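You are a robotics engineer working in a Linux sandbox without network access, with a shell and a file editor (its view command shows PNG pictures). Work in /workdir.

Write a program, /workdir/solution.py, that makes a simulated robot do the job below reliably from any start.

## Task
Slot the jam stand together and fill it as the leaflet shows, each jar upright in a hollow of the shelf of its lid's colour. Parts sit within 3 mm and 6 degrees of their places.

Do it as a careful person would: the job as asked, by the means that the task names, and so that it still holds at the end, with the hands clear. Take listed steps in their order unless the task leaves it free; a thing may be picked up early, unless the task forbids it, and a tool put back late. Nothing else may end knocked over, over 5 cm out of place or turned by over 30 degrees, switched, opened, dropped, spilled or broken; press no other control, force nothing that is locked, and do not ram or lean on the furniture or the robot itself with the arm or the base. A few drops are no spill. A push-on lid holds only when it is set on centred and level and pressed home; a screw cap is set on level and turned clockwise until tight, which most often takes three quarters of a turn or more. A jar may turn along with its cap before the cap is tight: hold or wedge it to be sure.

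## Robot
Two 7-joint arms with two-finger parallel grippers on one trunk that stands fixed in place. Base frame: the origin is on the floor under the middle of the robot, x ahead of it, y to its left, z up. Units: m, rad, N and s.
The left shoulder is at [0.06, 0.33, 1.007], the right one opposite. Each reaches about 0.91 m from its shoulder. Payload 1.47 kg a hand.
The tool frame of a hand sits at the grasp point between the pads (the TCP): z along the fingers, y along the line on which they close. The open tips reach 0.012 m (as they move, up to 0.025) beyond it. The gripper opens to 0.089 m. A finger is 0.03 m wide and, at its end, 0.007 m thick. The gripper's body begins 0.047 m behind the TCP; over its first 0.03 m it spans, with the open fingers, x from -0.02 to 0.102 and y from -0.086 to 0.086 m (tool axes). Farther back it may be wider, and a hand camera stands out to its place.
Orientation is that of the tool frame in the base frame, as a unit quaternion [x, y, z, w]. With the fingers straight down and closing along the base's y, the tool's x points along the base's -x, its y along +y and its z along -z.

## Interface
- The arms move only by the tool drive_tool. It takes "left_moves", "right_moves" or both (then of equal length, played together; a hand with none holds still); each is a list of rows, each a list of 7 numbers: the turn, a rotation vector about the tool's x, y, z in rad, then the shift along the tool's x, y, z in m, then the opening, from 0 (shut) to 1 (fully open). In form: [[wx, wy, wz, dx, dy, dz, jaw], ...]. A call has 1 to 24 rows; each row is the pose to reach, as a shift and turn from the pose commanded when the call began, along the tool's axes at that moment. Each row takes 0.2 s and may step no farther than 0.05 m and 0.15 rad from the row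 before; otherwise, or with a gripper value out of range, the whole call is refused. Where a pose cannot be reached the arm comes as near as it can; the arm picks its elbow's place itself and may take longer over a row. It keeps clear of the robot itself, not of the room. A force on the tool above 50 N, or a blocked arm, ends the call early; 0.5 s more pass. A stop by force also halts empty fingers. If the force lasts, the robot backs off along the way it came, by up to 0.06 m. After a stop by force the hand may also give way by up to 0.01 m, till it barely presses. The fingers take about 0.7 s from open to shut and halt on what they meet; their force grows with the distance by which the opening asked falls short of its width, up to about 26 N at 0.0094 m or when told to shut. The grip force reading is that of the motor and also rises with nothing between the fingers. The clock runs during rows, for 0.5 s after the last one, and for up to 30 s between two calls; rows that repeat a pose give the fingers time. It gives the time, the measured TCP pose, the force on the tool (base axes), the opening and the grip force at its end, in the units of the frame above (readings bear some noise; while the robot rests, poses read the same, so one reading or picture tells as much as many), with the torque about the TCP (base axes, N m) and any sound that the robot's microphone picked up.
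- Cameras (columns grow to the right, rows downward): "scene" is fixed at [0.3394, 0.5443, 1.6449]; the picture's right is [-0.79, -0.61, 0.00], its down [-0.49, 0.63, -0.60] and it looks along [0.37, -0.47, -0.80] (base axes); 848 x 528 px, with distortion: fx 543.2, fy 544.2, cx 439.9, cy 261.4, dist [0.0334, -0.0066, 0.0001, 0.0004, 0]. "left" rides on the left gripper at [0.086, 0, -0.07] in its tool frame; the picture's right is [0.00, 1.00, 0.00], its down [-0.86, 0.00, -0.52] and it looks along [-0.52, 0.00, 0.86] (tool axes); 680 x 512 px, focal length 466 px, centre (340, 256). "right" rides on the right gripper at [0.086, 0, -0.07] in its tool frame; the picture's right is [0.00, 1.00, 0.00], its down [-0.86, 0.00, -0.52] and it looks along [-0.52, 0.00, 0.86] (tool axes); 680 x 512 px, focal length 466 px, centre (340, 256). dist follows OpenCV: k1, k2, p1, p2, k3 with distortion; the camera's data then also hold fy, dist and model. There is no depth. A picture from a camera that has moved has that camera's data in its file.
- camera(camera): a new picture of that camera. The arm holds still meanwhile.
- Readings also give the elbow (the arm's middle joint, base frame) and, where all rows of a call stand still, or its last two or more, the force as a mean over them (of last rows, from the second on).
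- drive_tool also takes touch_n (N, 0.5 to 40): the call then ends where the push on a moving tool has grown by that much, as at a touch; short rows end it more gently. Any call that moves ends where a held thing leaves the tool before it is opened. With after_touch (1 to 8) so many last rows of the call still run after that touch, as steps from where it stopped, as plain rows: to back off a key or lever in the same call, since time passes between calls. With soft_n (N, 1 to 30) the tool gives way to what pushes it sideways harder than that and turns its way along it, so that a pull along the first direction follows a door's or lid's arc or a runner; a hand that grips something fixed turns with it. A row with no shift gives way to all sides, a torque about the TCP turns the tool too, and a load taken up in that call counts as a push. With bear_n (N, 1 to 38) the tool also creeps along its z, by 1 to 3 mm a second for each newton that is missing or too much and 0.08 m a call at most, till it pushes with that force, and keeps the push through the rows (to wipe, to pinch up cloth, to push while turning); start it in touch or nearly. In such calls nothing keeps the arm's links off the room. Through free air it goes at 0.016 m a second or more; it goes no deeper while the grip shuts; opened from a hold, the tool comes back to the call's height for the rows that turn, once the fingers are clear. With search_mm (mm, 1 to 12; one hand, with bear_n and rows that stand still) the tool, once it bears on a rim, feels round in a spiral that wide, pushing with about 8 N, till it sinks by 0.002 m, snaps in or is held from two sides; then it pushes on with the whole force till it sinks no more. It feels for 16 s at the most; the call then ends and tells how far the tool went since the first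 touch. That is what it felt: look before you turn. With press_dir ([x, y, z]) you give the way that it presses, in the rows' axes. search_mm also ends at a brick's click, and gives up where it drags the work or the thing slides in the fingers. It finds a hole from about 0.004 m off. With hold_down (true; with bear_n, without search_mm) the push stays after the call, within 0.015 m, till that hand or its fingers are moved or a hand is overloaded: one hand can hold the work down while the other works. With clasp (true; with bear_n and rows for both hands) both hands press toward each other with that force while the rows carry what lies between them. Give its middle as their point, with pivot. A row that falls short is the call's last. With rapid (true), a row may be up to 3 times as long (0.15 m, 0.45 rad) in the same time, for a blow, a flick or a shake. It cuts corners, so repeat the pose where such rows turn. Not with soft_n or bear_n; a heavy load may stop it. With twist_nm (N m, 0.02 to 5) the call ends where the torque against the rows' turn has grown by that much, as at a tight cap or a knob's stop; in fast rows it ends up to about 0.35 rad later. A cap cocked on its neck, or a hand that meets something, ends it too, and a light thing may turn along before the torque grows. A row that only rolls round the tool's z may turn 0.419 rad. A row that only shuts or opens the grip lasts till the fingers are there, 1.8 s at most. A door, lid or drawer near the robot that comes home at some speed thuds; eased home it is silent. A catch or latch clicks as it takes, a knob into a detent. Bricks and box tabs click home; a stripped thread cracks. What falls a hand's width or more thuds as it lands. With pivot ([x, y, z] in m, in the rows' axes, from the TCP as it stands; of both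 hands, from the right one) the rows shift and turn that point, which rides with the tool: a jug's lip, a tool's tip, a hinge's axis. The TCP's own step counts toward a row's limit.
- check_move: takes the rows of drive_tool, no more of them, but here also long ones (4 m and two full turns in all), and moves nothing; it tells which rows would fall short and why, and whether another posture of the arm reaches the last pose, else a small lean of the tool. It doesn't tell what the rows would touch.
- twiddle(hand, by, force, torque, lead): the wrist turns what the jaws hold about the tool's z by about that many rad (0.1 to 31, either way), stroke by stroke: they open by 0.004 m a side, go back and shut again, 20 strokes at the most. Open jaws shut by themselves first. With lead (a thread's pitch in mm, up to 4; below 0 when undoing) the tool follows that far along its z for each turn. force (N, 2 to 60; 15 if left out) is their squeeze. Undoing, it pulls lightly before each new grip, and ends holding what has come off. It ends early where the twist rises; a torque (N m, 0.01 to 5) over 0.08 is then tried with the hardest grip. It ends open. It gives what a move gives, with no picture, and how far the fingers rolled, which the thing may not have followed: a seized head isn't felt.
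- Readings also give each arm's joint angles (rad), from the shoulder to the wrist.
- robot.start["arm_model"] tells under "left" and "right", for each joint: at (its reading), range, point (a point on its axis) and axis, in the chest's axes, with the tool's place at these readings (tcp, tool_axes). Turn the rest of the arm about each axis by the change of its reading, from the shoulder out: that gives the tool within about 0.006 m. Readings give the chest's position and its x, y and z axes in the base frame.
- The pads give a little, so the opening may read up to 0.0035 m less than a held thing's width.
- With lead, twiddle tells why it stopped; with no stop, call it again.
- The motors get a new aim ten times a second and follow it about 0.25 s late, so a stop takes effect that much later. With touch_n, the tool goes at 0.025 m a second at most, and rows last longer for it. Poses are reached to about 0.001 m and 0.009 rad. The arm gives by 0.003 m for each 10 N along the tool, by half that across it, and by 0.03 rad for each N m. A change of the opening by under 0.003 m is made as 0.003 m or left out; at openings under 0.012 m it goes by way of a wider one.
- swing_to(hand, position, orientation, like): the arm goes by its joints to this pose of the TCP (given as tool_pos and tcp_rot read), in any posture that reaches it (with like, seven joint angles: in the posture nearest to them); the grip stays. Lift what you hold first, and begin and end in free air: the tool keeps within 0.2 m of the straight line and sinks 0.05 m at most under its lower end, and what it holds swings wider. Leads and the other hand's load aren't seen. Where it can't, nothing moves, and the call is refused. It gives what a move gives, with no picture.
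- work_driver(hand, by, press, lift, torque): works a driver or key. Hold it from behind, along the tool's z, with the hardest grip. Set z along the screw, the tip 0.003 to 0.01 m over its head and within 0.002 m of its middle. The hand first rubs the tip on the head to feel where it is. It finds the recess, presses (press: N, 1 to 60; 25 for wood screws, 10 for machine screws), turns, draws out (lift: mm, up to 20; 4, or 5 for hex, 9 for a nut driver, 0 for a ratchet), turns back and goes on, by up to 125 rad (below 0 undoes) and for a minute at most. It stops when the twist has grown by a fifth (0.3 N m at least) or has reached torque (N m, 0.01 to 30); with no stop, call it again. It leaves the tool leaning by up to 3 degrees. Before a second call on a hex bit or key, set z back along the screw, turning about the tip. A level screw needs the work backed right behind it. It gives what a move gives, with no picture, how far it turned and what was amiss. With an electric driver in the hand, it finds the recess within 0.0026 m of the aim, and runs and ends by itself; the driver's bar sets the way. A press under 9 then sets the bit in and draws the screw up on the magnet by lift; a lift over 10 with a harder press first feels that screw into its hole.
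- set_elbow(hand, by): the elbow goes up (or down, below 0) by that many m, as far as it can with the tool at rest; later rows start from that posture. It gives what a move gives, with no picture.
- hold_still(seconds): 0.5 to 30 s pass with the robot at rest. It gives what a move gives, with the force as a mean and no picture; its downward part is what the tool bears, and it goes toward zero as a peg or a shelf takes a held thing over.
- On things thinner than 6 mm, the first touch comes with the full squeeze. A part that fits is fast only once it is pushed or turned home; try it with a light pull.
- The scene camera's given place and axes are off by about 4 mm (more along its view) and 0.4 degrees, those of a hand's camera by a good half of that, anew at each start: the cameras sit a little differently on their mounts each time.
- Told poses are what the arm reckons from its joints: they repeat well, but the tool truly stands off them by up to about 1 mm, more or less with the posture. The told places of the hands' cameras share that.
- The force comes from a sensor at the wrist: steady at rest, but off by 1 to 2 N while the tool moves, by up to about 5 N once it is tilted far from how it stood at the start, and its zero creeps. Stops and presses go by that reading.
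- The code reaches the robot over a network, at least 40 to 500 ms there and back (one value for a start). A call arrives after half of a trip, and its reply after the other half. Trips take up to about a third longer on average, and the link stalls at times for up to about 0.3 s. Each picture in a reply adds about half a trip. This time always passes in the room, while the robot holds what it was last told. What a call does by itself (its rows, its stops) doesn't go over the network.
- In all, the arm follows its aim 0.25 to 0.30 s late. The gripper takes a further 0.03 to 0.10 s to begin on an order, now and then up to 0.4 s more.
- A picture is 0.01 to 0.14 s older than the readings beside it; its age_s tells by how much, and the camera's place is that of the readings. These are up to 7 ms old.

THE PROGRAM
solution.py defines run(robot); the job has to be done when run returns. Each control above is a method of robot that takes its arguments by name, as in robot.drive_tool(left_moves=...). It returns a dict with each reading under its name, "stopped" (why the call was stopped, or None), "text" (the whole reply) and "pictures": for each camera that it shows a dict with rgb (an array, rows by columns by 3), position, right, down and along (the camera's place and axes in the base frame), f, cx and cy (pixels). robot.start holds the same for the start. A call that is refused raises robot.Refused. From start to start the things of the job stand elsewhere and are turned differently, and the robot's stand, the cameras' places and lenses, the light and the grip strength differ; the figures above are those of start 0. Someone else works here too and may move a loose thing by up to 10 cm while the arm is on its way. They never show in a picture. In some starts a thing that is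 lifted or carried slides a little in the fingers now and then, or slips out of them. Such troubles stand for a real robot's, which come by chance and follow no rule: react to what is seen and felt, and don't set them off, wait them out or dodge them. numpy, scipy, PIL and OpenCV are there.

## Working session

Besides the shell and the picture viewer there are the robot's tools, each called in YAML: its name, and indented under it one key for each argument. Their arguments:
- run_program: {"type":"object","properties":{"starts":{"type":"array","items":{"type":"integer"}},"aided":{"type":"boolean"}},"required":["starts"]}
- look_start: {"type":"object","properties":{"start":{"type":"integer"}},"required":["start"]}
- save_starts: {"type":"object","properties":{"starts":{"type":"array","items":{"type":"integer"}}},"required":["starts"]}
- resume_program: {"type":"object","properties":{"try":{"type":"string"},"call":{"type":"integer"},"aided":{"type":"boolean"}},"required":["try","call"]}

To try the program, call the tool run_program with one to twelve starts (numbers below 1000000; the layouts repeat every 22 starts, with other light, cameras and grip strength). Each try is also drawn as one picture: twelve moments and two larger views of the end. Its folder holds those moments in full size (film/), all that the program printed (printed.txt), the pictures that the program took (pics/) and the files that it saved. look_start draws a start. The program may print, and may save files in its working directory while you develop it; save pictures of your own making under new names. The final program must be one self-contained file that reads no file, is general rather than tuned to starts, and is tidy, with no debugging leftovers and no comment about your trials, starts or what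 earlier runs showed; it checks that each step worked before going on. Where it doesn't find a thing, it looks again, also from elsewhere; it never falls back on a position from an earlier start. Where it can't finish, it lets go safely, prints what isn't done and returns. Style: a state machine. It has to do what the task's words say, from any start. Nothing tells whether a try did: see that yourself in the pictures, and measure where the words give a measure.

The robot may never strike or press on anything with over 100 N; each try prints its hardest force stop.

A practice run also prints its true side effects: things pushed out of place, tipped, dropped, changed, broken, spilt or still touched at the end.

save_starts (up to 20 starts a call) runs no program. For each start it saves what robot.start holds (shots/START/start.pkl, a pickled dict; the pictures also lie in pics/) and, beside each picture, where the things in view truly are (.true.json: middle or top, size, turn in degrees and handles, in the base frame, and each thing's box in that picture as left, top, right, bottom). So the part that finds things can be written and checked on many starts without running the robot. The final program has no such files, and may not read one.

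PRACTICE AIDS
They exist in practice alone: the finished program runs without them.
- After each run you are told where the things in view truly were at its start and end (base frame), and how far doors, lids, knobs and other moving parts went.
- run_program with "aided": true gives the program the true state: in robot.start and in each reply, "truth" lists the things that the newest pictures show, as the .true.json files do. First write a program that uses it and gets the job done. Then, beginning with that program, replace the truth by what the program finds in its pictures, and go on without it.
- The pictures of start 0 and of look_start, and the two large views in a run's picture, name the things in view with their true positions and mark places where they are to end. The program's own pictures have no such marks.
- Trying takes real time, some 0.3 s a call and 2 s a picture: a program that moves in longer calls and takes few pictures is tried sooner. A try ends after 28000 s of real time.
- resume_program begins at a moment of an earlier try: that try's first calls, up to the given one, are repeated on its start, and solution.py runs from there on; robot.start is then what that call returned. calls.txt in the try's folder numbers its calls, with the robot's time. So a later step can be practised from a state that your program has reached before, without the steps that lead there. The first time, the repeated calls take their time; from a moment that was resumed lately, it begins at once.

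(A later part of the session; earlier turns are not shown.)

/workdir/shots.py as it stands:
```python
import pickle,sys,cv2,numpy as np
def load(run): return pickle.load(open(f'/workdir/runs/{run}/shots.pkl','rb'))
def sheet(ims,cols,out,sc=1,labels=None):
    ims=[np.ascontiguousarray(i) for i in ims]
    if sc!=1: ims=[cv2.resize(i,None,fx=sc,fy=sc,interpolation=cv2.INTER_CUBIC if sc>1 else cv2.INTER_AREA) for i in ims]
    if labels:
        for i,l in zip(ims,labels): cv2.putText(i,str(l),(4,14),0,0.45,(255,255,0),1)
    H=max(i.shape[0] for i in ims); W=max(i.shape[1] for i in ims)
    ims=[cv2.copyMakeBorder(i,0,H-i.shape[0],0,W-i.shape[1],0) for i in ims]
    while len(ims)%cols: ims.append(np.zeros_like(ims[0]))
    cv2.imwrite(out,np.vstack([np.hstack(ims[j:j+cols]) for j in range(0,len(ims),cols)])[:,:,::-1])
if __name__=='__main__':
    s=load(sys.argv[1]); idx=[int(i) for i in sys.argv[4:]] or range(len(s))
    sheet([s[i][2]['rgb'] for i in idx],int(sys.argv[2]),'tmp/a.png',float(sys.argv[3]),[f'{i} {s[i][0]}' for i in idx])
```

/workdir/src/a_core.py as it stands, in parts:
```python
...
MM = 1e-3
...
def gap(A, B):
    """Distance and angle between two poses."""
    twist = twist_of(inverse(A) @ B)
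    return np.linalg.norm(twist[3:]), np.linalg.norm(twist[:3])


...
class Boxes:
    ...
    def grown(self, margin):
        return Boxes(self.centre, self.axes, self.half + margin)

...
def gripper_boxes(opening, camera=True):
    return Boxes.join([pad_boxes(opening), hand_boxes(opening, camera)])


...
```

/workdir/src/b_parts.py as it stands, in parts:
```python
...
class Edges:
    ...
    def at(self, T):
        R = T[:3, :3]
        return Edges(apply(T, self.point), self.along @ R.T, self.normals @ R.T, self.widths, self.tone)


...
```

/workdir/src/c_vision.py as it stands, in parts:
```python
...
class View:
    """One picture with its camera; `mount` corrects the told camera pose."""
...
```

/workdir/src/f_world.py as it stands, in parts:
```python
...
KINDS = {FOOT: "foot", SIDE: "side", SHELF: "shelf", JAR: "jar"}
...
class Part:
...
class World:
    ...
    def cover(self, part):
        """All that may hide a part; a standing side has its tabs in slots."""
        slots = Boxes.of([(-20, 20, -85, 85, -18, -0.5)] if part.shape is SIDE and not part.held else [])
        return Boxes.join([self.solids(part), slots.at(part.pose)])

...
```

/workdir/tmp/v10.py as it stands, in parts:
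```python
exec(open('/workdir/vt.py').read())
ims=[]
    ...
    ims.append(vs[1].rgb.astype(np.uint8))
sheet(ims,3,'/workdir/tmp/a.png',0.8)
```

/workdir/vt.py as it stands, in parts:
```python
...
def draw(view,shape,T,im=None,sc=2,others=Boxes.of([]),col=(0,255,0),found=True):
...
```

run_program:
  starts: [4,1,5,8]
  aided: true

```text
start 4: the program ran to its end; ended at 350 s after 178 calls; force stops 0; side effects: jam blueberry0 is still touched; picture: runs/011_start4/film.png
truly, at the start (base frame, m): slate foot middle [0.564, -0.044, 0.76], turned -78.0 degrees; stepped side middle [0.533, 0.168, 0.815], turned -87.0 degrees; stepped side middle [0.536, 0.123, 0.815], turned -87.0 degrees; red jar shelf middle [0.523, 0.335, 0.768], turned 3.0 degrees; red jam jar middle [0.503, -0.236, 0.776], turned -85.0 degrees; red jam jar middle [0.566, -0.347, 0.776], turned -125.0 degrees; red jam jar middle [0.615, -0.284, 0.776], turned -165.0 degrees; orange jar shelf middle [0.518, 0.423, 0.768], turned 3.0 degrees; orange jam jar middle [0.508, -0.294, 0.776], turned -45.0 degrees; orange jam jar middle [0.556, -0.231, 0.776], turned -85.0 degrees; orange jam jar middle [0.62, -0.342, 0.776], turned -125.0 degrees; purple jar shelf middle [0.529, 0.248, 0.768], turned 3.0 degrees; purple jam jar middle [0.513, -0.351, 0.776], turned -5.0 degrees; purple jam jar middle [0.561, -0.289, 0.776], turned -45.0 degrees; purple jam jar middle [0.61, -0.227, 0.776], turned -85.0 degrees; ribbed parts board middle [0.526, 0.286, 0.759], turned -87.0 degrees
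truly, at the end (base frame, m): slate foot middle [0.564, -0.044, 0.76], turned -78.0 degrees; stepped side middle [0.585, -0.138, 0.817], turned -78.0 degrees; stepped side middle [0.544, 0.05, 0.817], turned -78.0 degrees; red jar shelf middle [0.505, -0.057, 0.811], turned -78.0 degrees; red jam jar middle [0.503, -0.236, 0.776], turned -85.0 degrees; red jam jar middle [0.566, -0.347, 0.776], turned -125.0 degrees; red jam jar middle [0.615, -0.284, 0.776], turned -165.0 degrees; orange jar shelf middle [0.564, -0.044, 0.839], turned -78.0 degrees; orange jam jar middle [0.508, -0.294, 0.776], turned -45.0 degrees; orange jam jar middle [0.556, -0.231, 0.776], turned -85.0 degrees; orange jam jar middle [0.62, -0.342, 0.776], turned -125.0 degrees; purple jar shelf middle [0.624, -0.031, 0.868], turned -78.0 degrees; purple jam jar middle [0.624, -0.032, 0.947], turned -23.0 degrees; purple jam jar middle [0.561, -0.289, 0.776], turned -45.0 degrees; purple jam jar middle [0.61, -0.227, 0.776], turned -85.0 degrees; leaflet middle [0.823, 0.053, 0.883], turned -82.0 degrees
#177 carry->SEEK purple jar
seated 5 t 349.8

start 1: the program ran to its end; ended at 166 s after 54 calls; force stops 0; side effects: rack cheek0 is still touched; picture: runs/011_start1/film.png
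truly, at the start (base frame, m): slate foot middle [0.494, -0.031, 0.76], turned -173.0 degrees; stepped side middle [0.42, 0.192, 0.815], turned -79.0 degrees; stepped side middle [0.428, 0.148, 0.815], turned -79.0 degrees; red jar shelf middle [0.389, 0.358, 0.768], turned 11.0 degrees; red jam jar middle [0.461, -0.227, 0.776], turned -72.0 degrees; red jam jar middle [0.549, -0.321, 0.776], turned -112.0 degrees; red jam jar middle [0.582, -0.249, 0.776], turned -152.0 degrees; orange jar shelf middle [0.373, 0.444, 0.768], turned 11.0 degrees; orange jam jar middle [0.479, -0.282, 0.776], turned -32.0 degrees; orange jam jar middle [0.512, -0.21, 0.776], turned -72.0 degrees; orange jam jar middle [0.6, -0.304, 0.776], turned -112.0 degrees; purple jar shelf middle [0.405, 0.271, 0.768], turned 11.0 degrees; purple jam jar middle [0.497, -0.338, 0.776], turned 8.0 degrees; purple jam jar middle [0.53, -0.266, 0.776], turned -32.0 degrees; purple jam jar middle [0.563, -0.193, 0.776], turned -72.0 degrees; rimmed jar board middle [0.53, -0.266, 0.756], turned -72.0 degrees
truly, at the end (base frame, m): slate foot middle [0.494, -0.031, 0.76], turned -173.0 degrees; stepped side middle [0.397, -0.042, 0.877], turned -174.0 degrees; stepped side middle [0.428, 0.148, 0.815], turned -79.0 degrees; red jar shelf middle [0.389, 0.358, 0.768], turned 11.0 degrees; red jam jar middle [0.461, -0.227, 0.776], turned -72.0 degrees; red jam jar middle [0.549, -0.321, 0.776], turned -112.0 degrees; red jam jar middle [0.582, -0.249, 0.776], turned -152.0 degrees; orange jar shelf middle [0.373, 0.444, 0.768], turned 11.0 degrees; orange jam jar middle [0.479, -0.282, 0.776], turned -32.0 degrees; orange jam jar middle [0.512, -0.21, 0.776], turned -72.0 degrees; orange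 jam jar middle [0.6, -0.304, 0.776], turned -112.0 degrees; purple jar shelf middle [0.405, 0.271, 0.768], turned 11.0 degrees; purple jam jar middle [0.497, -0.338, 0.776], turned 8.0 degrees; purple jam jar middle [0.53, -0.266, 0.776], turned -32.0 degrees; purple jam jar middle [0.563, -0.193, 0.776], turned -72.0 degrees; rimmed jar board middle [0.53, -0.266, 0.756], turned -72.0 degrees
#53 carry->SEEK side
seated 0 t 165.8

start 5: the program ran to its end; ended at 188 s after 73 calls; force stops 0; side effects: rack cheek0 is still touched; picture: runs/011_start5/film.png
truly, at the start (base frame, m): slate foot middle [0.656, -0.126, 0.76], turned 166.0 degrees; stepped side middle [0.709, 0.089, 0.815], turned -94.0 degrees; stepped side middle [0.706, 0.044, 0.815], turned -94.0 degrees; red jar shelf middle [0.72, 0.257, 0.768], turned -4.0 degrees; red jam jar middle [0.596, -0.315, 0.776], turned -92.0 degrees; red jam jar middle [0.647, -0.433, 0.776], turned -132.0 degrees; red jam jar middle [0.702, -0.376, 0.776], turned -172.0 degrees; orange jar shelf middle [0.726, 0.344, 0.768], turned -4.0 degrees; orange jam jar middle [0.594, -0.373, 0.776], turned -52.0 degrees; orange jam jar middle [0.65, -0.317, 0.776], turned -92.0 degrees; orange jam jar middle [0.701, -0.434, 0.776], turned -132.0 degrees; purple jar shelf middle [0.714, 0.169, 0.768], turned -4.0 degrees; purple jam jar middle [0.593, -0.431, 0.776], turned -12.0 degrees; purple jam jar middle [0.648, -0.375, 0.776], turned -52.0 degrees; purple jam jar middle [0.704, -0.318, 0.776], turned -92.0 degrees; copper hopper middle [0.14, -0.848, 0.773], turned 133.0 degrees
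truly, at the end (base frame, m): slate foot middle [0.656, -0.126, 0.76], turned 166.0 degrees; stepped side middle [0.562, -0.103, 0.876], turned 166.0 degrees; stepped side middle [0.75, -0.15, 0.817], turned 166.0 degrees; red jar shelf middle [0.72, 0.257, 0.768], turned -4.0 degrees; red jam jar middle [0.596, -0.315, 0.776], turned -92.0 degrees; red jam jar middle [0.647, -0.433, 0.776], turned -132.0 degrees; red jam jar middle [0.702, -0.376, 0.776], turned -172.0 degrees; orange jar shelf middle [0.726, 0.344, 0.768], turned -4.0 degrees; orange jam jar middle [0.594, -0.373, 0.776], turned -52.0 degrees; orange jam jar middle [0.65, -0.317, 0.776], turned -92.0 degrees; orange jam jar middle [0.701, -0.434, 0.776], turned -132.0 degrees; purple jar shelf middle [0.714, 0.169, 0.768], turned -4.0 degrees; purple jam jar middle [0.593, -0.431, 0.776], turned -12.0 degrees; purple jam jar middle [0.648, -0.375, 0.776], turned -52.0 degrees; purple jam jar middle [0.704, -0.318, 0.776], turned -92.0 degrees; rimmed jar board middle [0.648, -0.375, 0.756], turned -92.0 degrees
#72 carry->SEEK side
seated 1 t 187.5

start 8: the program ran to its end; ended at 546 s after 284 calls; force stops 0; side effects: jam apricot1 is still touched; picture: runs/011_start8/film.png
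truly, at the start (base frame, m): slate foot middle [0.647, -0.046, 0.76], turned 18.0 degrees; stepped side middle [0.614, 0.173, 0.815], turned -86.0 degrees; stepped side middle [0.617, 0.128, 0.815], turned -86.0 degrees; red jar shelf middle [0.602, 0.341, 0.768], turned 4.0 degrees; red jam jar middle [0.594, -0.24, 0.776], turned -82.0 degrees; red jam jar middle [0.664, -0.347, 0.776], turned -122.0 degrees; red jam jar middle [0.709, -0.282, 0.776], turned -162.0 degrees; orange jar shelf middle [0.596, 0.429, 0.768], turned 4.0 degrees; orange jam jar middle [0.602, -0.297, 0.776], turned -42.0 degrees; orange jam jar middle [0.647, -0.232, 0.776], turned -82.0 degrees; orange jam jar middle [0.717, -0.339, 0.776], turned -122.0 degrees; purple jar shelf middle [0.608, 0.253, 0.768], turned 4.0 degrees; purple jam jar middle [0.61, -0.355, 0.776], turned -2.0 degrees; purple jam jar middle [0.655, -0.29, 0.776], turned -42.0 degrees; purple jam jar middle [0.701, -0.225, 0.776], turned -82.0 degrees; ribbed parts board middle [0.606, 0.291, 0.759], turned -86.0 degrees
truly, at the end (base frame, m): slate foot middle [0.647, -0.046, 0.76], turned 18.0 degrees; stepped side middle [0.74, -0.017, 0.817], turned 18.0 degrees; stepped side middle [0.556, -0.075, 0.817], turned 18.0 degrees; red jar shelf middle [0.666, -0.104, 0.811], turned -163.0 degrees; red jam jar middle [0.594, -0.24, 0.776], turned -82.0 degrees; red jam jar middle [0.664, -0.347, 0.776], turned -122.0 degrees; red jam jar middle [0.709, -0.282, 0.776], turned -162.0 degrees; orange jar shelf middle [0.648, -0.045, 0.839], turned 18.0 degrees; orange jam jar middle [0.704, -0.028, 0.859], turned -69.0 degrees; orange jam jar middle [0.648, -0.046, 0.919], turned -4.0 degrees; orange jam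 jar middle [0.717, -0.339, 0.776], turned -122.0 degrees; purple jar shelf middle [0.63, 0.013, 0.867], turned 17.0 degrees; purple jam jar middle [0.686, 0.03, 0.887], turned -14.0 degrees; purple jam jar middle [0.63, 0.013, 0.887], turned -55.0 degrees; purple jam jar middle [0.575, -0.004, 0.887], turned -95.0 degrees; leaflet middle [0.886, 0.09, 0.883], turned -82.0 degrees
#283 carry->SEEK orange jar
seated 9 t 545.1
```

```bash
cd /workdir && sed -n '1,400p' runs/011_start4/log.txt | awk 'NR>20 && NR<82' | cut -c1-210; tail -8 runs/011_start4/log.txt | cut -c1-200; tail -12 runs/011_start1/log.txt | cut -c1-200;  tail -12 runs/011_start5/log.txt | cut -c1-200
```

```text
  #26 pic 8 left
  #27 t80 l n16  at[513.5 298.8 999.3] err[-0.2 -0.2 0.1] F[0.1 -0.1 -0.5] M[5.0 0.0 1.0] w89.0  [-1.4 -1.0 1.3 2.1 0.5 1.2 1.0]
  #28 pic 9 left
  missing [] ['[0.2 -3.9 1.2 0.8 -0.5 0.5]', '[-1.1 3.5 -4.2 -0.0 -2.9 -4.2]']
PLAN #28 t80
  == side right cost 0.7 lean 15 at[-0.0 30.7 76.9] w9 from[533.6 168.0 768.0] to[583.3 -138.7 770.0]
APPROACH #28 t80
  #30 t99 l n37  at[299.9 549.8 1150.1] err[-0.1 -0.2 0.1] F[0.0 0.1 -0.2] M[-1.0 0.0 0.0] w89.0  [-1.2 -0.5 0.3 2.0 0.1 1.7 -0.2]
  #33 t113 r n57  at[563.8 169.6 954.5] err[-0.5 -0.1 -0.4] F[0.3 -0.2 -0.1] M[3.0 3.0 0.0] w19.5  [0.6 0.8 0.4 1.1 -0.5 1.2 1.0]
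  #34 t115 settle moved[0.5 0.1 1.0] dq[0.3 -0.0 -0.5 0.0 0.4 -0.1 -0.2]
  #35 pic 10 right
     fit side n162 s0.83 d[0.2 0.5 1.4 -0.0 0.5 -0.3]
  #36 t117 r n7  at[564.6 169.7 904.4] err[-0.2 -0.1 -0.2] F[0.1 0.1 0.1] M[-1.0 1.0 0.0] w19.5  
  #37 pic 11 right
     fit side n150 s0.81 d[0.0 0.1 -0.1 -0.1 -0.4 -0.1]
GRASP #37 t117
  #38 t120 r n2 {'touch_n': 3} at[564.5 169.5 844.9] err[0.1 -0.4 0.4] F[0.1 -0.1 0.2] M[2.0 1.0 1.0] w19.5  
  #39 t121 r n2  at[564.0 169.8 845.0] err[-0.4 -0.1 0.5] F[-0.4 0.5 1.1] M[0.0 -2.0 1.0] w9.0  
  #40 pic 12 right
     fit side n56 s0.81 d[0.1 0.0 0.4 0.1 0.2 0.1]
  #41 t123 r n1 {'pace': 0.005} at[564.3 169.9 864.5] err[-0.1 -0.0 -0.0] F[0.1 0.2 -0.9] M[-3.0 1.0 -1.0] w9.0  
CARRY #41 t123
  #43 t130 r n32  at[612.7 -132.3 907.2] err[-0.1 0.0 -0.1] F[0.2 0.1 -0.9] M[0.0 1.0 0.0] w9.0  [0.5 0.3 -0.1 1.9 0.0 0.7 0.1]
  #44 t131 settle moved[-0.2 0.1 -0.3] dq[-0.1 -0.0 0.1 0.0 -0.0 0.0 0.0]
  #45 pic 13 right
     fit side n56 s0.79 d[0.1 -0.5 -0.1 -0.1 -0.2 -0.1]
     fit stand n108 s0.98 d[-0.1 -0.2 -3.7 -1.3 2.2 0.3]
  #46 t133 r n6  at[614.9 -130.4 871.4] err[0.2 0.4 -0.3] F[0.2 -0.1 -0.6] M[0.0 1.0 0.0] w9.0  
SEAT #46 t133
  #47 t134 r n1 {'touch_n': 4} at[614.7 -130.7 862.9] err[0.0 0.1 0.2] home[0.0 0.1 15.2] F[0.1 0.1 -0.9] M[-2.0 0.0 -1.0] w9.0  
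  #48 pic 14 right
     fit side n56 s0.83 d[-0.6 0.6 -1.3 0.3 0.0 -0.2]
  #49 t135 r n1  at[614.9 -130.9 861.5] err[0.4 -0.4 -0.4] home[0.4 -0.4 13.6] F[0.1 0.1 -0.9] M[-2.0 0.0 0.0] w9.0  
  #50 t137 r n1 {'pace': 0.003, 'touch_n': 3} at[614.7 -131.2 851.6] err[0.2 -0.7 6.7] home[0.2 -0.7 3.7] F[0.8 -0.2 -2.0] M[0.0 2.0 1.0] w9.0 stopped in row 5 (right hand): the force on the tool changed by as 
  #51 t138 r n1 {'pace': 0.003, 'touch_n': 8} at[615.1 -130.7 846.4] err[0.6 -0.2 18.5] home[0.6 -0.2 -1.5] F[-0.5 -0.7 -0.6] M[-2.0 0.0 4.0] w9.0 stopped in row 5 (right hand): the force on the tool changed by
RELEASE #51 t138
  #52 t140 r n2  at[614.1 -130.4 846.7] err[-0.4 0.1 0.3] F[0.0 -0.2 0.0] M[3.0 0.0 2.0] w20.5  
  #53 t141 r n1 {'pace': 0.007} at[614.5 -130.7 866.5] err[-0.0 -0.2 0.1] F[0.2 0.2 0.0] M[-3.0 3.0 -1.0] w20.5  
  #54 t142 r n3  at[613.9 -130.2 956.5] err[-0.6 0.3 0.1] F[0.4 0.0 -0.1] M[-1.0 5.0 0.0] w20.5  
CHECK #54 t142
  #55 pic 15 right
     fit stand n213 s0.94 d[0.1 -0.3 1.0 -0.1 0.1 -0.1]
     fit side n149 s0.77 d[-2.8 1.8 5.2 -0.0 0.9 -1.0]
PLAN #55 t142
  == side right cost 0.5 lean 15 at[-0.0 3.7 48.9] w9 from[536.8 122.3 768.0] to[544.6 50.7 769.8]
APPROACH #55 t142
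  #56 t148 r n22  at[540.6 122.3 927.3] err[0.1 -0.2 0.4] F[0.1 0.1 0.1] M[-1.0 2.0 0.0] w20.5  [0.8 0.5 0.0 1.5 -0.2 0.9 0.9]
  #57 t148 settle moved[-0.3 0.1 -0.4] dq[0.1 0.0 -0.1 0.0 0.1 -0.0 -0.1]
  #58 pic 16 right
     fit side n162 s0.74 d[0.5 0.0 1.0 -0.7 -0.0 -0.4]
  #59 t151 r n7  at[540.4 123.8 876.0] err[-0.0 0.6 -0.5] F[0.1 0.2 0.1] M[-2.0 2.0 0.0] w20.5  
  #60 pic 17 right
     fit side n147 s0.80 d[-0.0 0.1 0.1 -0.2 -0.1 -0.0]
GRASP #60 t151
  #61 t154 r n2 {'touch_n': 3} at[540.4 123.3 815.8] err[0.0 -0.1 -0.7] F[0.3 0.3 0.1] M[-4.0 4.0 0.0] w20.5  
  #62 t155 r n2  at[540.3 123.2 815.9] err[-0.1 -0.2 -0.6] F[0.1 0.2 0.5] M[-1.0 -2.0 -2.0] w9.0  
  #63 pic 18 right
     fit side n46 s0.74 d[-0.0 0.1 -2.6 0.1 0.1 0.2]
  #64 t157 r n1 {'pace': 0.005} at[540.1 123.1 836.3] err[-0.3 -0.3 -0.2] F[0.2 0.1 -0.8] M[-1.0 3.0 1.0] w9.0  
CARRY #64 t157
  #65 t160 r n12  at[547.6 51.1 877.3] err[-0.5 -0.3 -0.7] F[0.1 0.3 -0.7] M[-5.0 4.0 -1.0] w9.0  [0.8 0.4 -0.1 1.8 -0.1 0.7 0.6]
  #173 t341 r n1 {'pace': 0.005} at[511.9 -353.4 816.6] err[0.2 -0.9 0.0] F[-0.1 0.3 -0.7] M[-4.0 -1.0 1.0] w37.1  
CARRY #173 t341
  #175 t349 r n34  at[622.5 -33.0 967.8] err[-0.5 -0.7 -0.3] F[-0.3 0.2 -0.8] M[-3.0 -3.0 1.0] w37.1  [0.5 0.4 -0.1 1.5 0.0 1.0 0.0]
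  #176 t350 settle moved[-0.1 0.0 0.1] dq[0.0 0.0 0.0 0.0 0.0 0.0 -0.0]
  #177 pic 43 right
     fit jar n121 s0.49 d[0.3 -1.7 0.0 0.4 0.1 -0.0]
SEEK #177 t350
  #178 pic 44 scene
  #46 t154 r n2 {'touch_n': 3} at[445.7 198.4 843.2] err[0.1 0.4 -0.0] F[-0.7 -0.2 -0.1] M[2.0 -10.0 0.0] w19.6  
  #47 t155 r n2  at[445.1 197.7 843.4] err[-0.5 -0.3 0.2] F[-0.7 -0.3 -0.3] M[5.0 -18.0 0.0] w8.8  
  #48 pic 16 right
     fit side n54 s0.59 d[0.1 0.0 1.4 0.3 -0.6 0.0]
  #49 t157 r n1 {'pace': 0.005} at[445.7 197.9 863.7] err[0.1 -0.1 0.5] F[-0.6 -0.2 -1.3] M[4.0 -13.0 1.0] w8.8  
CARRY #49 t157
  #51 t165 r n35  at[400.3 -68.4 905.5] err[0.4 -0.3 0.1] F[-1.0 -0.3 -0.7] M[3.0 -12.0 6.0] w9.2  [1.2 0.2 -0.4 2.0 -0.3 1.3 2.4]
  #52 t166 settle moved[-0.4 0.1 0.2] dq[0.1 0.0 -0.1 0.0 0.0 -0.0 -0.0]
  #53 pic 17 right
     fit side n54 s0.56 d[1.9 0.7 -0.1 0.2 -0.6 -0.1]
SEEK #53 t166
  #54 pic 18 scene
  #65 t176 l n2 {'touch_n': 3} at[714.2 88.7 817.4] err[-0.1 -0.4 0.6] F[-0.1 -0.5 0.2] M[8.0 -1.0 2.0] w19.6  
  #66 t178 l n2  at[714.0 89.0 817.1] err[-0.3 -0.1 0.3] F[-0.1 0.1 0.0] M[8.0 -6.0 6.0] w8.9  
  #67 pic 18 left
     fit side n44 s0.60 d[0.0 -0.1 1.5 0.3 0.1 0.3]
  #68 t179 l n1 {'pace': 0.005} at[714.4 89.0 836.9] err[0.1 -0.1 0.1] F[0.1 -0.5 -1.1] M[9.0 1.0 1.0] w8.9  
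CARRY #68 t179
  #70 t186 l n28  at[562.6 -107.5 878.6] err[0.2 0.0 -0.3] F[0.0 -0.5 -0.8] M[9.0 0.0 0.0] w8.9  [0.3 0.7 0.5 1.4 -0.1 1.0 -1.1]
  #71 t188 settle moved[0.0 0.9 0.3] dq[0.2 -0.1 -0.3 -0.0 0.3 0.0 -0.2]
  #72 pic 19 left
     fit side n44 s0.57 d[-2.0 -0.5 0.3 -0.1 0.4 -0.0]
SEEK #72 t188
  #73 pic 20 scene
```

```bash
cd /workdir && cat >> vt.py <<'E'
SH={v:k for k,v in KINDS.items()}
_pc={}
def pics(run):
    if run not in _pc: _pc[run]=pickle.load(open(glob.glob(f'/workdir/runs/{run}/pics.pkl')[0],'rb'))
    return _pc[run]
def pview(run,i):
    P=pics(run)[i]; p=dict(P['pic']); p['rgb']=cv2.imdecode(p['rgb'],1)
    v=View(p) if P['cam']=='scene' else View(p,P['mount'],gripper_boxes(P['width'],camera=False).grown(2*MM).at(P['tool']))
    W=World(); W.parts=[Part(SH[k],c,T,h) for k,c,T,h in P['parts']]
    return v,W,P
def pdraw(run,i,sc=1):
    v,W,P=pview(run,i); im=cv2.resize(v.rgb.astype(np.uint8),None,fx=sc,fy=sc,interpolation=cv2.INTER_CUBIC)
    for k,g,T in P['fits']:
        c=[p for p in W.parts if p.shape is SH[k]]
        if c: im=draw(v,SH[k],T,im,sc,W.cover(min(c,key=lambda p:0 if p.held and np.linalg.norm(g[:3,3]-P['tool'][:3,3])<.12 else gap(p.pose,g)[0])))
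    return im
E
cat > pv.py <<'E'
exec(open('/workdir/vt.py').read())
cols=int(sys.argv[1]); sc=float(sys.argv[2]); it=[(a.split(':')[0],int(i)) for a in sys.argv[3:] for i in a.split(':')[1].split(',')]
it=[(r.replace('_','_start') if 'start' not in r else r,i) for r,i in it]
sheet([pdraw(r,i,sc) for r,i in it],cols,'/workdir/tmp/a.png',1,[f"{r}:{i} {pics(r)[i]['state']}" for r,i in it])
E
python3 pv.py 3 0.9 011_4:42,43 011_1:17 011_5:19 011_8:-2,-3; grep -E "^  ==|home|SEEK|fit (shelf|jar)" runs/011_start8/log.txt | sed -E "s/\{'pace': 0.003, /{/; s/ at\[[^]]*\] err\[[^]]*\]//; s/stopped in.*/STOP/" | awk '!/fit/ || /shelf/ && n++<100 || /jar/' | cut -c1-150 | sed -n '1,100p'
```

```text
  == side left cost 1.5 lean 30 at[-12.3 0.0 90.2] w22 from[614.0 173.3 768.0] to[738.9 -19.9 770.0]
  #45 t125 l n1 {'touch_n': 4} home[-0.1 0.4 15.3] F[-0.8 -0.2 -0.3] M[-1.0 -7.0 -1.0] w22.0  
  #47 t126 l n1  home[0.1 0.1 13.9] F[-0.8 -0.2 -0.4] M[0.0 -7.0 0.0] w22.0  
  #48 t128 l n1 {'touch_n': 3} home[0.3 0.7 3.5] F[0.0 -0.7 -2.7] M[-6.0 -9.0 0.0] w22.0 STOP
  #49 t130 l n1 {'touch_n': 8} home[1.0 0.2 -0.5] F[0.0 0.4 0.2] M[-5.0 -12.0 1.0] w22.0 STOP
  == side right cost 0.5 lean 15 at[-0.0 3.7 48.9] w9 from[617.4 128.7 768.0] to[555.7 -75.3 769.6]
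  #73 t188 r n1 {'touch_n': 4} home[-0.2 0.2 14.6] F[-0.2 0.1 -1.1] M[-2.0 -4.0 -1.0] w8.8  
  #75 t190 r n1  home[-0.5 -0.0 13.7] F[-0.4 0.2 -1.0] M[-3.0 -6.0 -1.0] w8.8  
  #76 t191 r n1 {'touch_n': 3} home[-0.9 -0.1 10.7] F[-0.2 0.2 -1.0] M[-3.0 -2.0 0.0] w8.8 STOP
  #77 t192 r n1  home[0.2 -0.5 12.5] F[-0.1 0.1 -0.9] M[-4.0 -2.0 -1.0] w8.8  
  #78 t193 r n1  home[0.0 -0.7 13.5] F[-0.4 0.0 -1.2] M[0.0 -5.0 -2.0] w8.8  
  #79 t194 r n1 {'touch_n': 3} home[0.2 -0.4 10.8] F[-0.3 0.2 -0.4] M[-6.0 -3.0 -2.0] w8.8 STOP
  #80 t195 r n1  home[0.2 -0.3 12.7] F[-0.2 0.2 -1.0] M[-4.0 -3.0 -1.0] w8.8  
  #81 t196 r n1  home[1.5 -0.4 14.6] F[-0.1 0.1 -1.0] M[-3.0 -2.0 -1.0] w8.8  
  #82 t197 r n1 {'touch_n': 3} home[1.8 -0.5 11.0] F[-0.3 -0.2 -0.4] M[2.0 -4.0 -1.0] w8.8 STOP
  #83 t198 r n1  home[0.7 0.4 12.8] F[-0.4 0.0 -1.1] M[-2.0 -5.0 -1.0] w8.8  
  #84 t199 r n1  home[0.6 -0.0 14.2] F[-0.3 -0.2 -1.0] M[3.0 -4.0 -3.0] w8.8  
  #85 t200 r n1 {'touch_n': 3} home[0.8 0.1 10.9] F[-0.3 -0.3 -0.5] M[0.0 -2.0 -1.0] w8.8 STOP
  #86 t201 r n1  home[0.7 0.5 12.6] F[-0.2 0.2 -0.9] M[-4.0 -3.0 -1.0] w8.8  
  #87 t202 r n1  home[-0.4 0.8 13.7] F[-0.4 0.0 -1.0] M[-1.0 -6.0 -2.0] w8.8  
  #88 t203 r n1 {'touch_n': 3} home[-0.5 0.6 10.3] F[-0.5 -0.1 -0.8] M[-7.0 -3.0 -5.0] w8.8 STOP
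  #89 t204 r n1  home[-0.4 0.8 12.8] F[-0.2 0.1 -0.9] M[-2.0 -3.0 -1.0] w8.8  
  #90 t205 r n1  home[-0.9 -0.0 14.6] F[-0.2 0.1 -1.0] M[-4.0 -1.0 -1.0] w8.8  
  #91 t206 r n1 {'touch_n': 3} home[-1.0 0.2 8.8] F[-1.3 0.7 -1.9] M[-4.0 -1.0 -4.0] w9.2 STOP
  #92 t208 r n1 {'touch_n': 8} home[-0.9 0.6 -1.1] F[-1.7 -0.1 -0.5] M[9.0 8.0 -6.0] w8.8 STOP
  == purple shelf left cost 0.4 lean 0 at[0.0 0.0 12.6] w58 from[608.4 253.2 773.0] to[629.3 12.1 872.9]
     fit shelf n216 s0.97 d[0.0 0.7 0.2 -0.1 0.2 -0.1]
     fit shelf n197 s0.95 d[0.0 0.5 0.0 0.0 0.2 -0.2]
     fit shelf n130 s0.91 d[-0.0 0.3 0.3 0.1 -0.1 0.1]
     fit shelf n130 s0.92 d[-0.7 0.4 -0.5 -0.5 0.0 0.2]
  #115 t256 l n1 {'touch_n': 4} home[0.0 -0.0 16.7] F[-0.2 0.1 -0.3] M[-4.0 -5.0 1.0] w58.0  
     fit shelf n130 s0.93 d[0.3 0.3 -0.3 -0.0 0.1 0.3]
  #117 t257 l n1  home[-0.1 -0.1 16.0] F[-0.1 -0.1 -0.6] M[0.0 -4.0 0.0] w58.0  
  #118 t258 l n1 {'touch_n': 3} home[-0.3 0.1 5.5] F[-0.1 0.1 -1.1] M[-4.0 0.0 0.0] w58.0 STOP
  #119 t260 l n1 {'touch_n': 8} home[0.8 0.6 0.3] F[-0.4 0.1 0.4] M[4.0 -5.0 -2.0] w58.0 STOP
     fit shelf n207 s0.98 d[0.5 -0.3 -0.6 1.0 0.3 0.1]
  == orange shelf left cost 0.8 lean 20 at[-0.5 -24.0 23.0] w10 from[596.3 428.9 773.0] to[648.1 -45.6 844.3]
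     fit shelf n201 s0.98 d[-0.0 -0.2 0.2 0.2 -0.0 0.0]
     fit shelf n146 s0.98 d[-0.1 0.0 -0.1 0.2 0.4 -0.0]
     fit shelf n105 s0.98 d[-0.1 -0.2 1.8 0.0 -0.1 0.1]
     fit shelf n104 s0.97 d[-5.5 5.6 9.6 -0.5 -0.3 -0.1]
  #140 t299 l n1 {'touch_n': 4} home[0.6 -0.3 17.2] F[-0.6 -0.2 -0.3] M[0.0 -8.0 1.0] w10.5  
     fit shelf n104 s0.97 d[-5.7 2.8 -0.3 0.0 0.1 -0.3]
  #142 t300 l n1  home[0.5 -0.2 16.7] F[-0.6 -0.3 -0.2] M[1.0 -10.0 0.0] w10.5  
  #143 t302 l n1 {'touch_n': 3} home[-0.0 -0.1 1.1] F[-0.5 -0.5 0.5] M[4.0 -18.0 1.0] w10.5 STOP
  #144 t304 l n1 {'touch_n': 8} home[1.1 0.4 0.1] F[-1.2 0.2 0.6] M[5.0 -18.0 -3.0] w10.5 STOP
     fit shelf n201 s0.97 d[-0.7 1.2 10.5 0.9 0.3 0.7]
  == red shelf left cost 1.0 lean 20 at[29.0 -0.5 23.1] w20 from[602.4 341.1 773.0] to[667.1 -103.2 816.9]
     fit shelf n240 s0.87 d[0.4 -0.4 -0.0 -0.0 0.2 -0.1]
     fit shelf n211 s0.95 d[0.3 -0.1 -1.0 -0.1 -0.1 0.2]
     fit shelf n186 s0.90 d[0.2 -0.3 2.2 0.4 -0.1 0.2]
     fit shelf n188 s0.92 d[6.1 -1.0 -1.6 -0.4 0.3 1.0]
  #165 t343 l n1 {'touch_n': 4} home[0.5 0.1 17.2] F[0.0 -0.3 0.2] M[8.0 0.0 3.0] w20.8  
     fit shelf n185 s0.85 d[-5.8 2.8 -1.0 0.6 -0.3 -0.7]
  #167 t344 l n1  home[0.5 -0.2 16.3] F[0.0 -0.4 0.1] M[9.0 -1.0 2.0] w20.8  
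  #168 t346 l n1 {'touch_n': 3} home[0.2 -0.1 10.0] F[-0.5 -1.1 0.0] M[3.0 3.0 8.0] w20.8 STOP
  #169 t348 l n1 {'touch_n': 8} home[-0.3 -0.4 4.7] F[0.1 -1.0 -0.8] M[3.0 7.0 -4.0] w20.5 STOP
  #170 t350 l n1 {'touch_n': 14} home[0.8 -0.6 0.3] F[-0.7 -0.8 1.2] M[5.0 2.0 2.0] w20.5 STOP
     fit shelf n239 s0.89 d[1.1 0.5 -1.0 -1.0 -0.2 0.0]
  == purple jar right cost 0.6 lean 20 at[-4.1 -0.0 -0.8] w38 from[610.8 -355.0 797.0] to[686.6 30.4 908.6]
     fit jar n96 s0.93 d[-0.0 -0.1 0.0 0.2 0.2 -0.1]
     fit jar n113 s0.96 d[-0.0 -0.1 0.0 -0.1 0.3 0.0]
     fit jar n96 s0.80 d[-0.0 -0.1 -0.0 0.2 0.2 0.1]
     fit jar n94 s0.76 d[0.1 -1.4 0.0 0.4 0.2 -0.1]
     fit shelf n88 s0.88 d[0.0 0.1 -1.3 -0.1 0.1 0.1]
  #193 t400 r n1 {'touch_n': 4} home[0.5 0.2 8.6] F[-0.5 0.2 -0.9] M[-2.0 -8.0 -3.0] w36.7  
     fit jar n96 s0.71 d[-0.0 -1.6 0.0 -0.5 -0.3 0.4]
  #195 t401 r n1  home[0.1 -0.6 8.0] F[-0.5 0.0 -1.0] M[1.0 -8.0 -2.0] w36.7  
  #196 t403 r n1 {'touch_n': 3} home[0.0 0.2 0.2] F[-0.6 0.0 -0.1] M[1.0 -9.0 -1.0] w36.7 STOP
     fit jar n96 s0.90 d[0.2 -3.4 -0.0 0.2 0.4 0.2]
  == purple jar right cost 0.6 lean 10 at[-2.1 -0.0 -0.3] w38 from[656.2 -290.0 797.0] to[631.5 13.0 908.3]
     fit jar n103 s0.98 d[-0.0 -0.2 0.2 0.4 0.5 0.0]
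     fit jar n120 s0.97 d[-0.0 -0.1 0.0 -0.2 -0.1 0.0]
     fit jar n114 s0.58 d[-0.0 0.0 0.1 -0.1 0.1 0.1]
     fit jar n112 s0.64 d[0.1 -1.1 -0.0 0.3 -0.1 0.1]
     fit shelf n94 s0.94 d[0.0 0.1 0.6 -0.0 0.0 -0.0]
  #216 t438 r n1 {'touch_n': 4} home[0.1 -0.2 9.0] F[-0.6 0.0 -0.8] M[2.0 -7.0 -2.0] w37.2  
     fit jar n116 s0.60 d[-0.1 -1.5 -0.0 -0.1 0.0 0.1]
  #218 t439 r n1  home[0.2 -0.2 8.2] F[-0.4 -0.1 -0.9] M[2.0 -6.0 -1.0] w37.2  
  #219 t441 r n1 {'touch_n': 3} home[1.1 0.4 0.5] F[-0.5 -0.1 0.3] M[3.0 -6.0 -1.0] w37.2 STOP
     fit jar n109 s0.88 d[0.4 -5.2 0.1 -0.4 -0.1 0.5]
  == purple jar right cost 0.6 lean 10 at[-2.1 -0.0 -0.3] w38 from[701.5 -225.2 797.0] to[576.0 -4.4 908.2]
     fit jar n104 s0.98 d[-0.0 -0.2 -0.1 0.4 0.4 -0.1]
     fit jar n120 s0.97 d[-0.0 -0.1 0.0 -0.0 0.1 0.1]
     fit jar n116 s0.54 d[-0.0 -0.0 -0.1 -0.3 -0.6 -0.0]
     fit jar n116 s0.62 d[0.2 -2.5 0.0 0.1 -0.8 -0.1]
     fit shelf n84 s0.97 d[0.0 -0.0 0.7 -0.1 0.0 -0.0]
  #239 t474 r n1 {'touch_n': 4} home[0.3 0.2 9.2] F[-0.6 0.1 -0.8] M[1.0 -8.0 -2.0] w37.2  
     fit jar n116 s0.65 d[0.2 -2.2 0.0 -0.3 -0.2 0.1]
  #241 t476 r n1  home[-0.0 -0.2 7.7] F[-0.6 0.3 -0.9] M[-2.0 -8.0 -3.0] w37.2  
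  #242 t477 r n1 {'touch_n': 3} home[0.5 -0.2 0.4] F[-0.9 -0.1 0.1] M[2.0 -7.0 -2.0] w37.2 STOP
     fit jar n109 s0.92 d[0.1 -5.0 0.1 0.3 -0.3 0.4]
  == orange jar right cost 0.5 lean 30 at[-5.9 -0.0 -1.7] w38 from[602.4 -297.6 797.0] to[704.5 -27.9 880.2]
     fit jar n96 s0.91 d[-0.0 -0.1 0.0 0.4 -0.2 -0.0]
     fit jar n96 s0.94 d[-0.0 -0.1 0.0 0.1 -0.0 -0.1]
     fit jar n82 s0.97 d[-0.0 -0.1 -0.0 -0.1 0.1 0.1]
     fit jar n82 s0.97 d[0.0 -1.4 0.0 0.0 -0.0 0.4]
     fit shelf n141 s0.97 d[-0.1 -0.2 -0.8 0.0 -0.0 -0.1]
  #262 t513 r n1 {'touch_n': 4} home[-0.3 0.5 8.6] F[-0.5 -0.3 -1.3] M[10.0 -4.0 -6.0] w37.2  
     fit jar n86 s0.97 d[0.1 -2.6 -0.0 0.0 0.2 -0.1]
```

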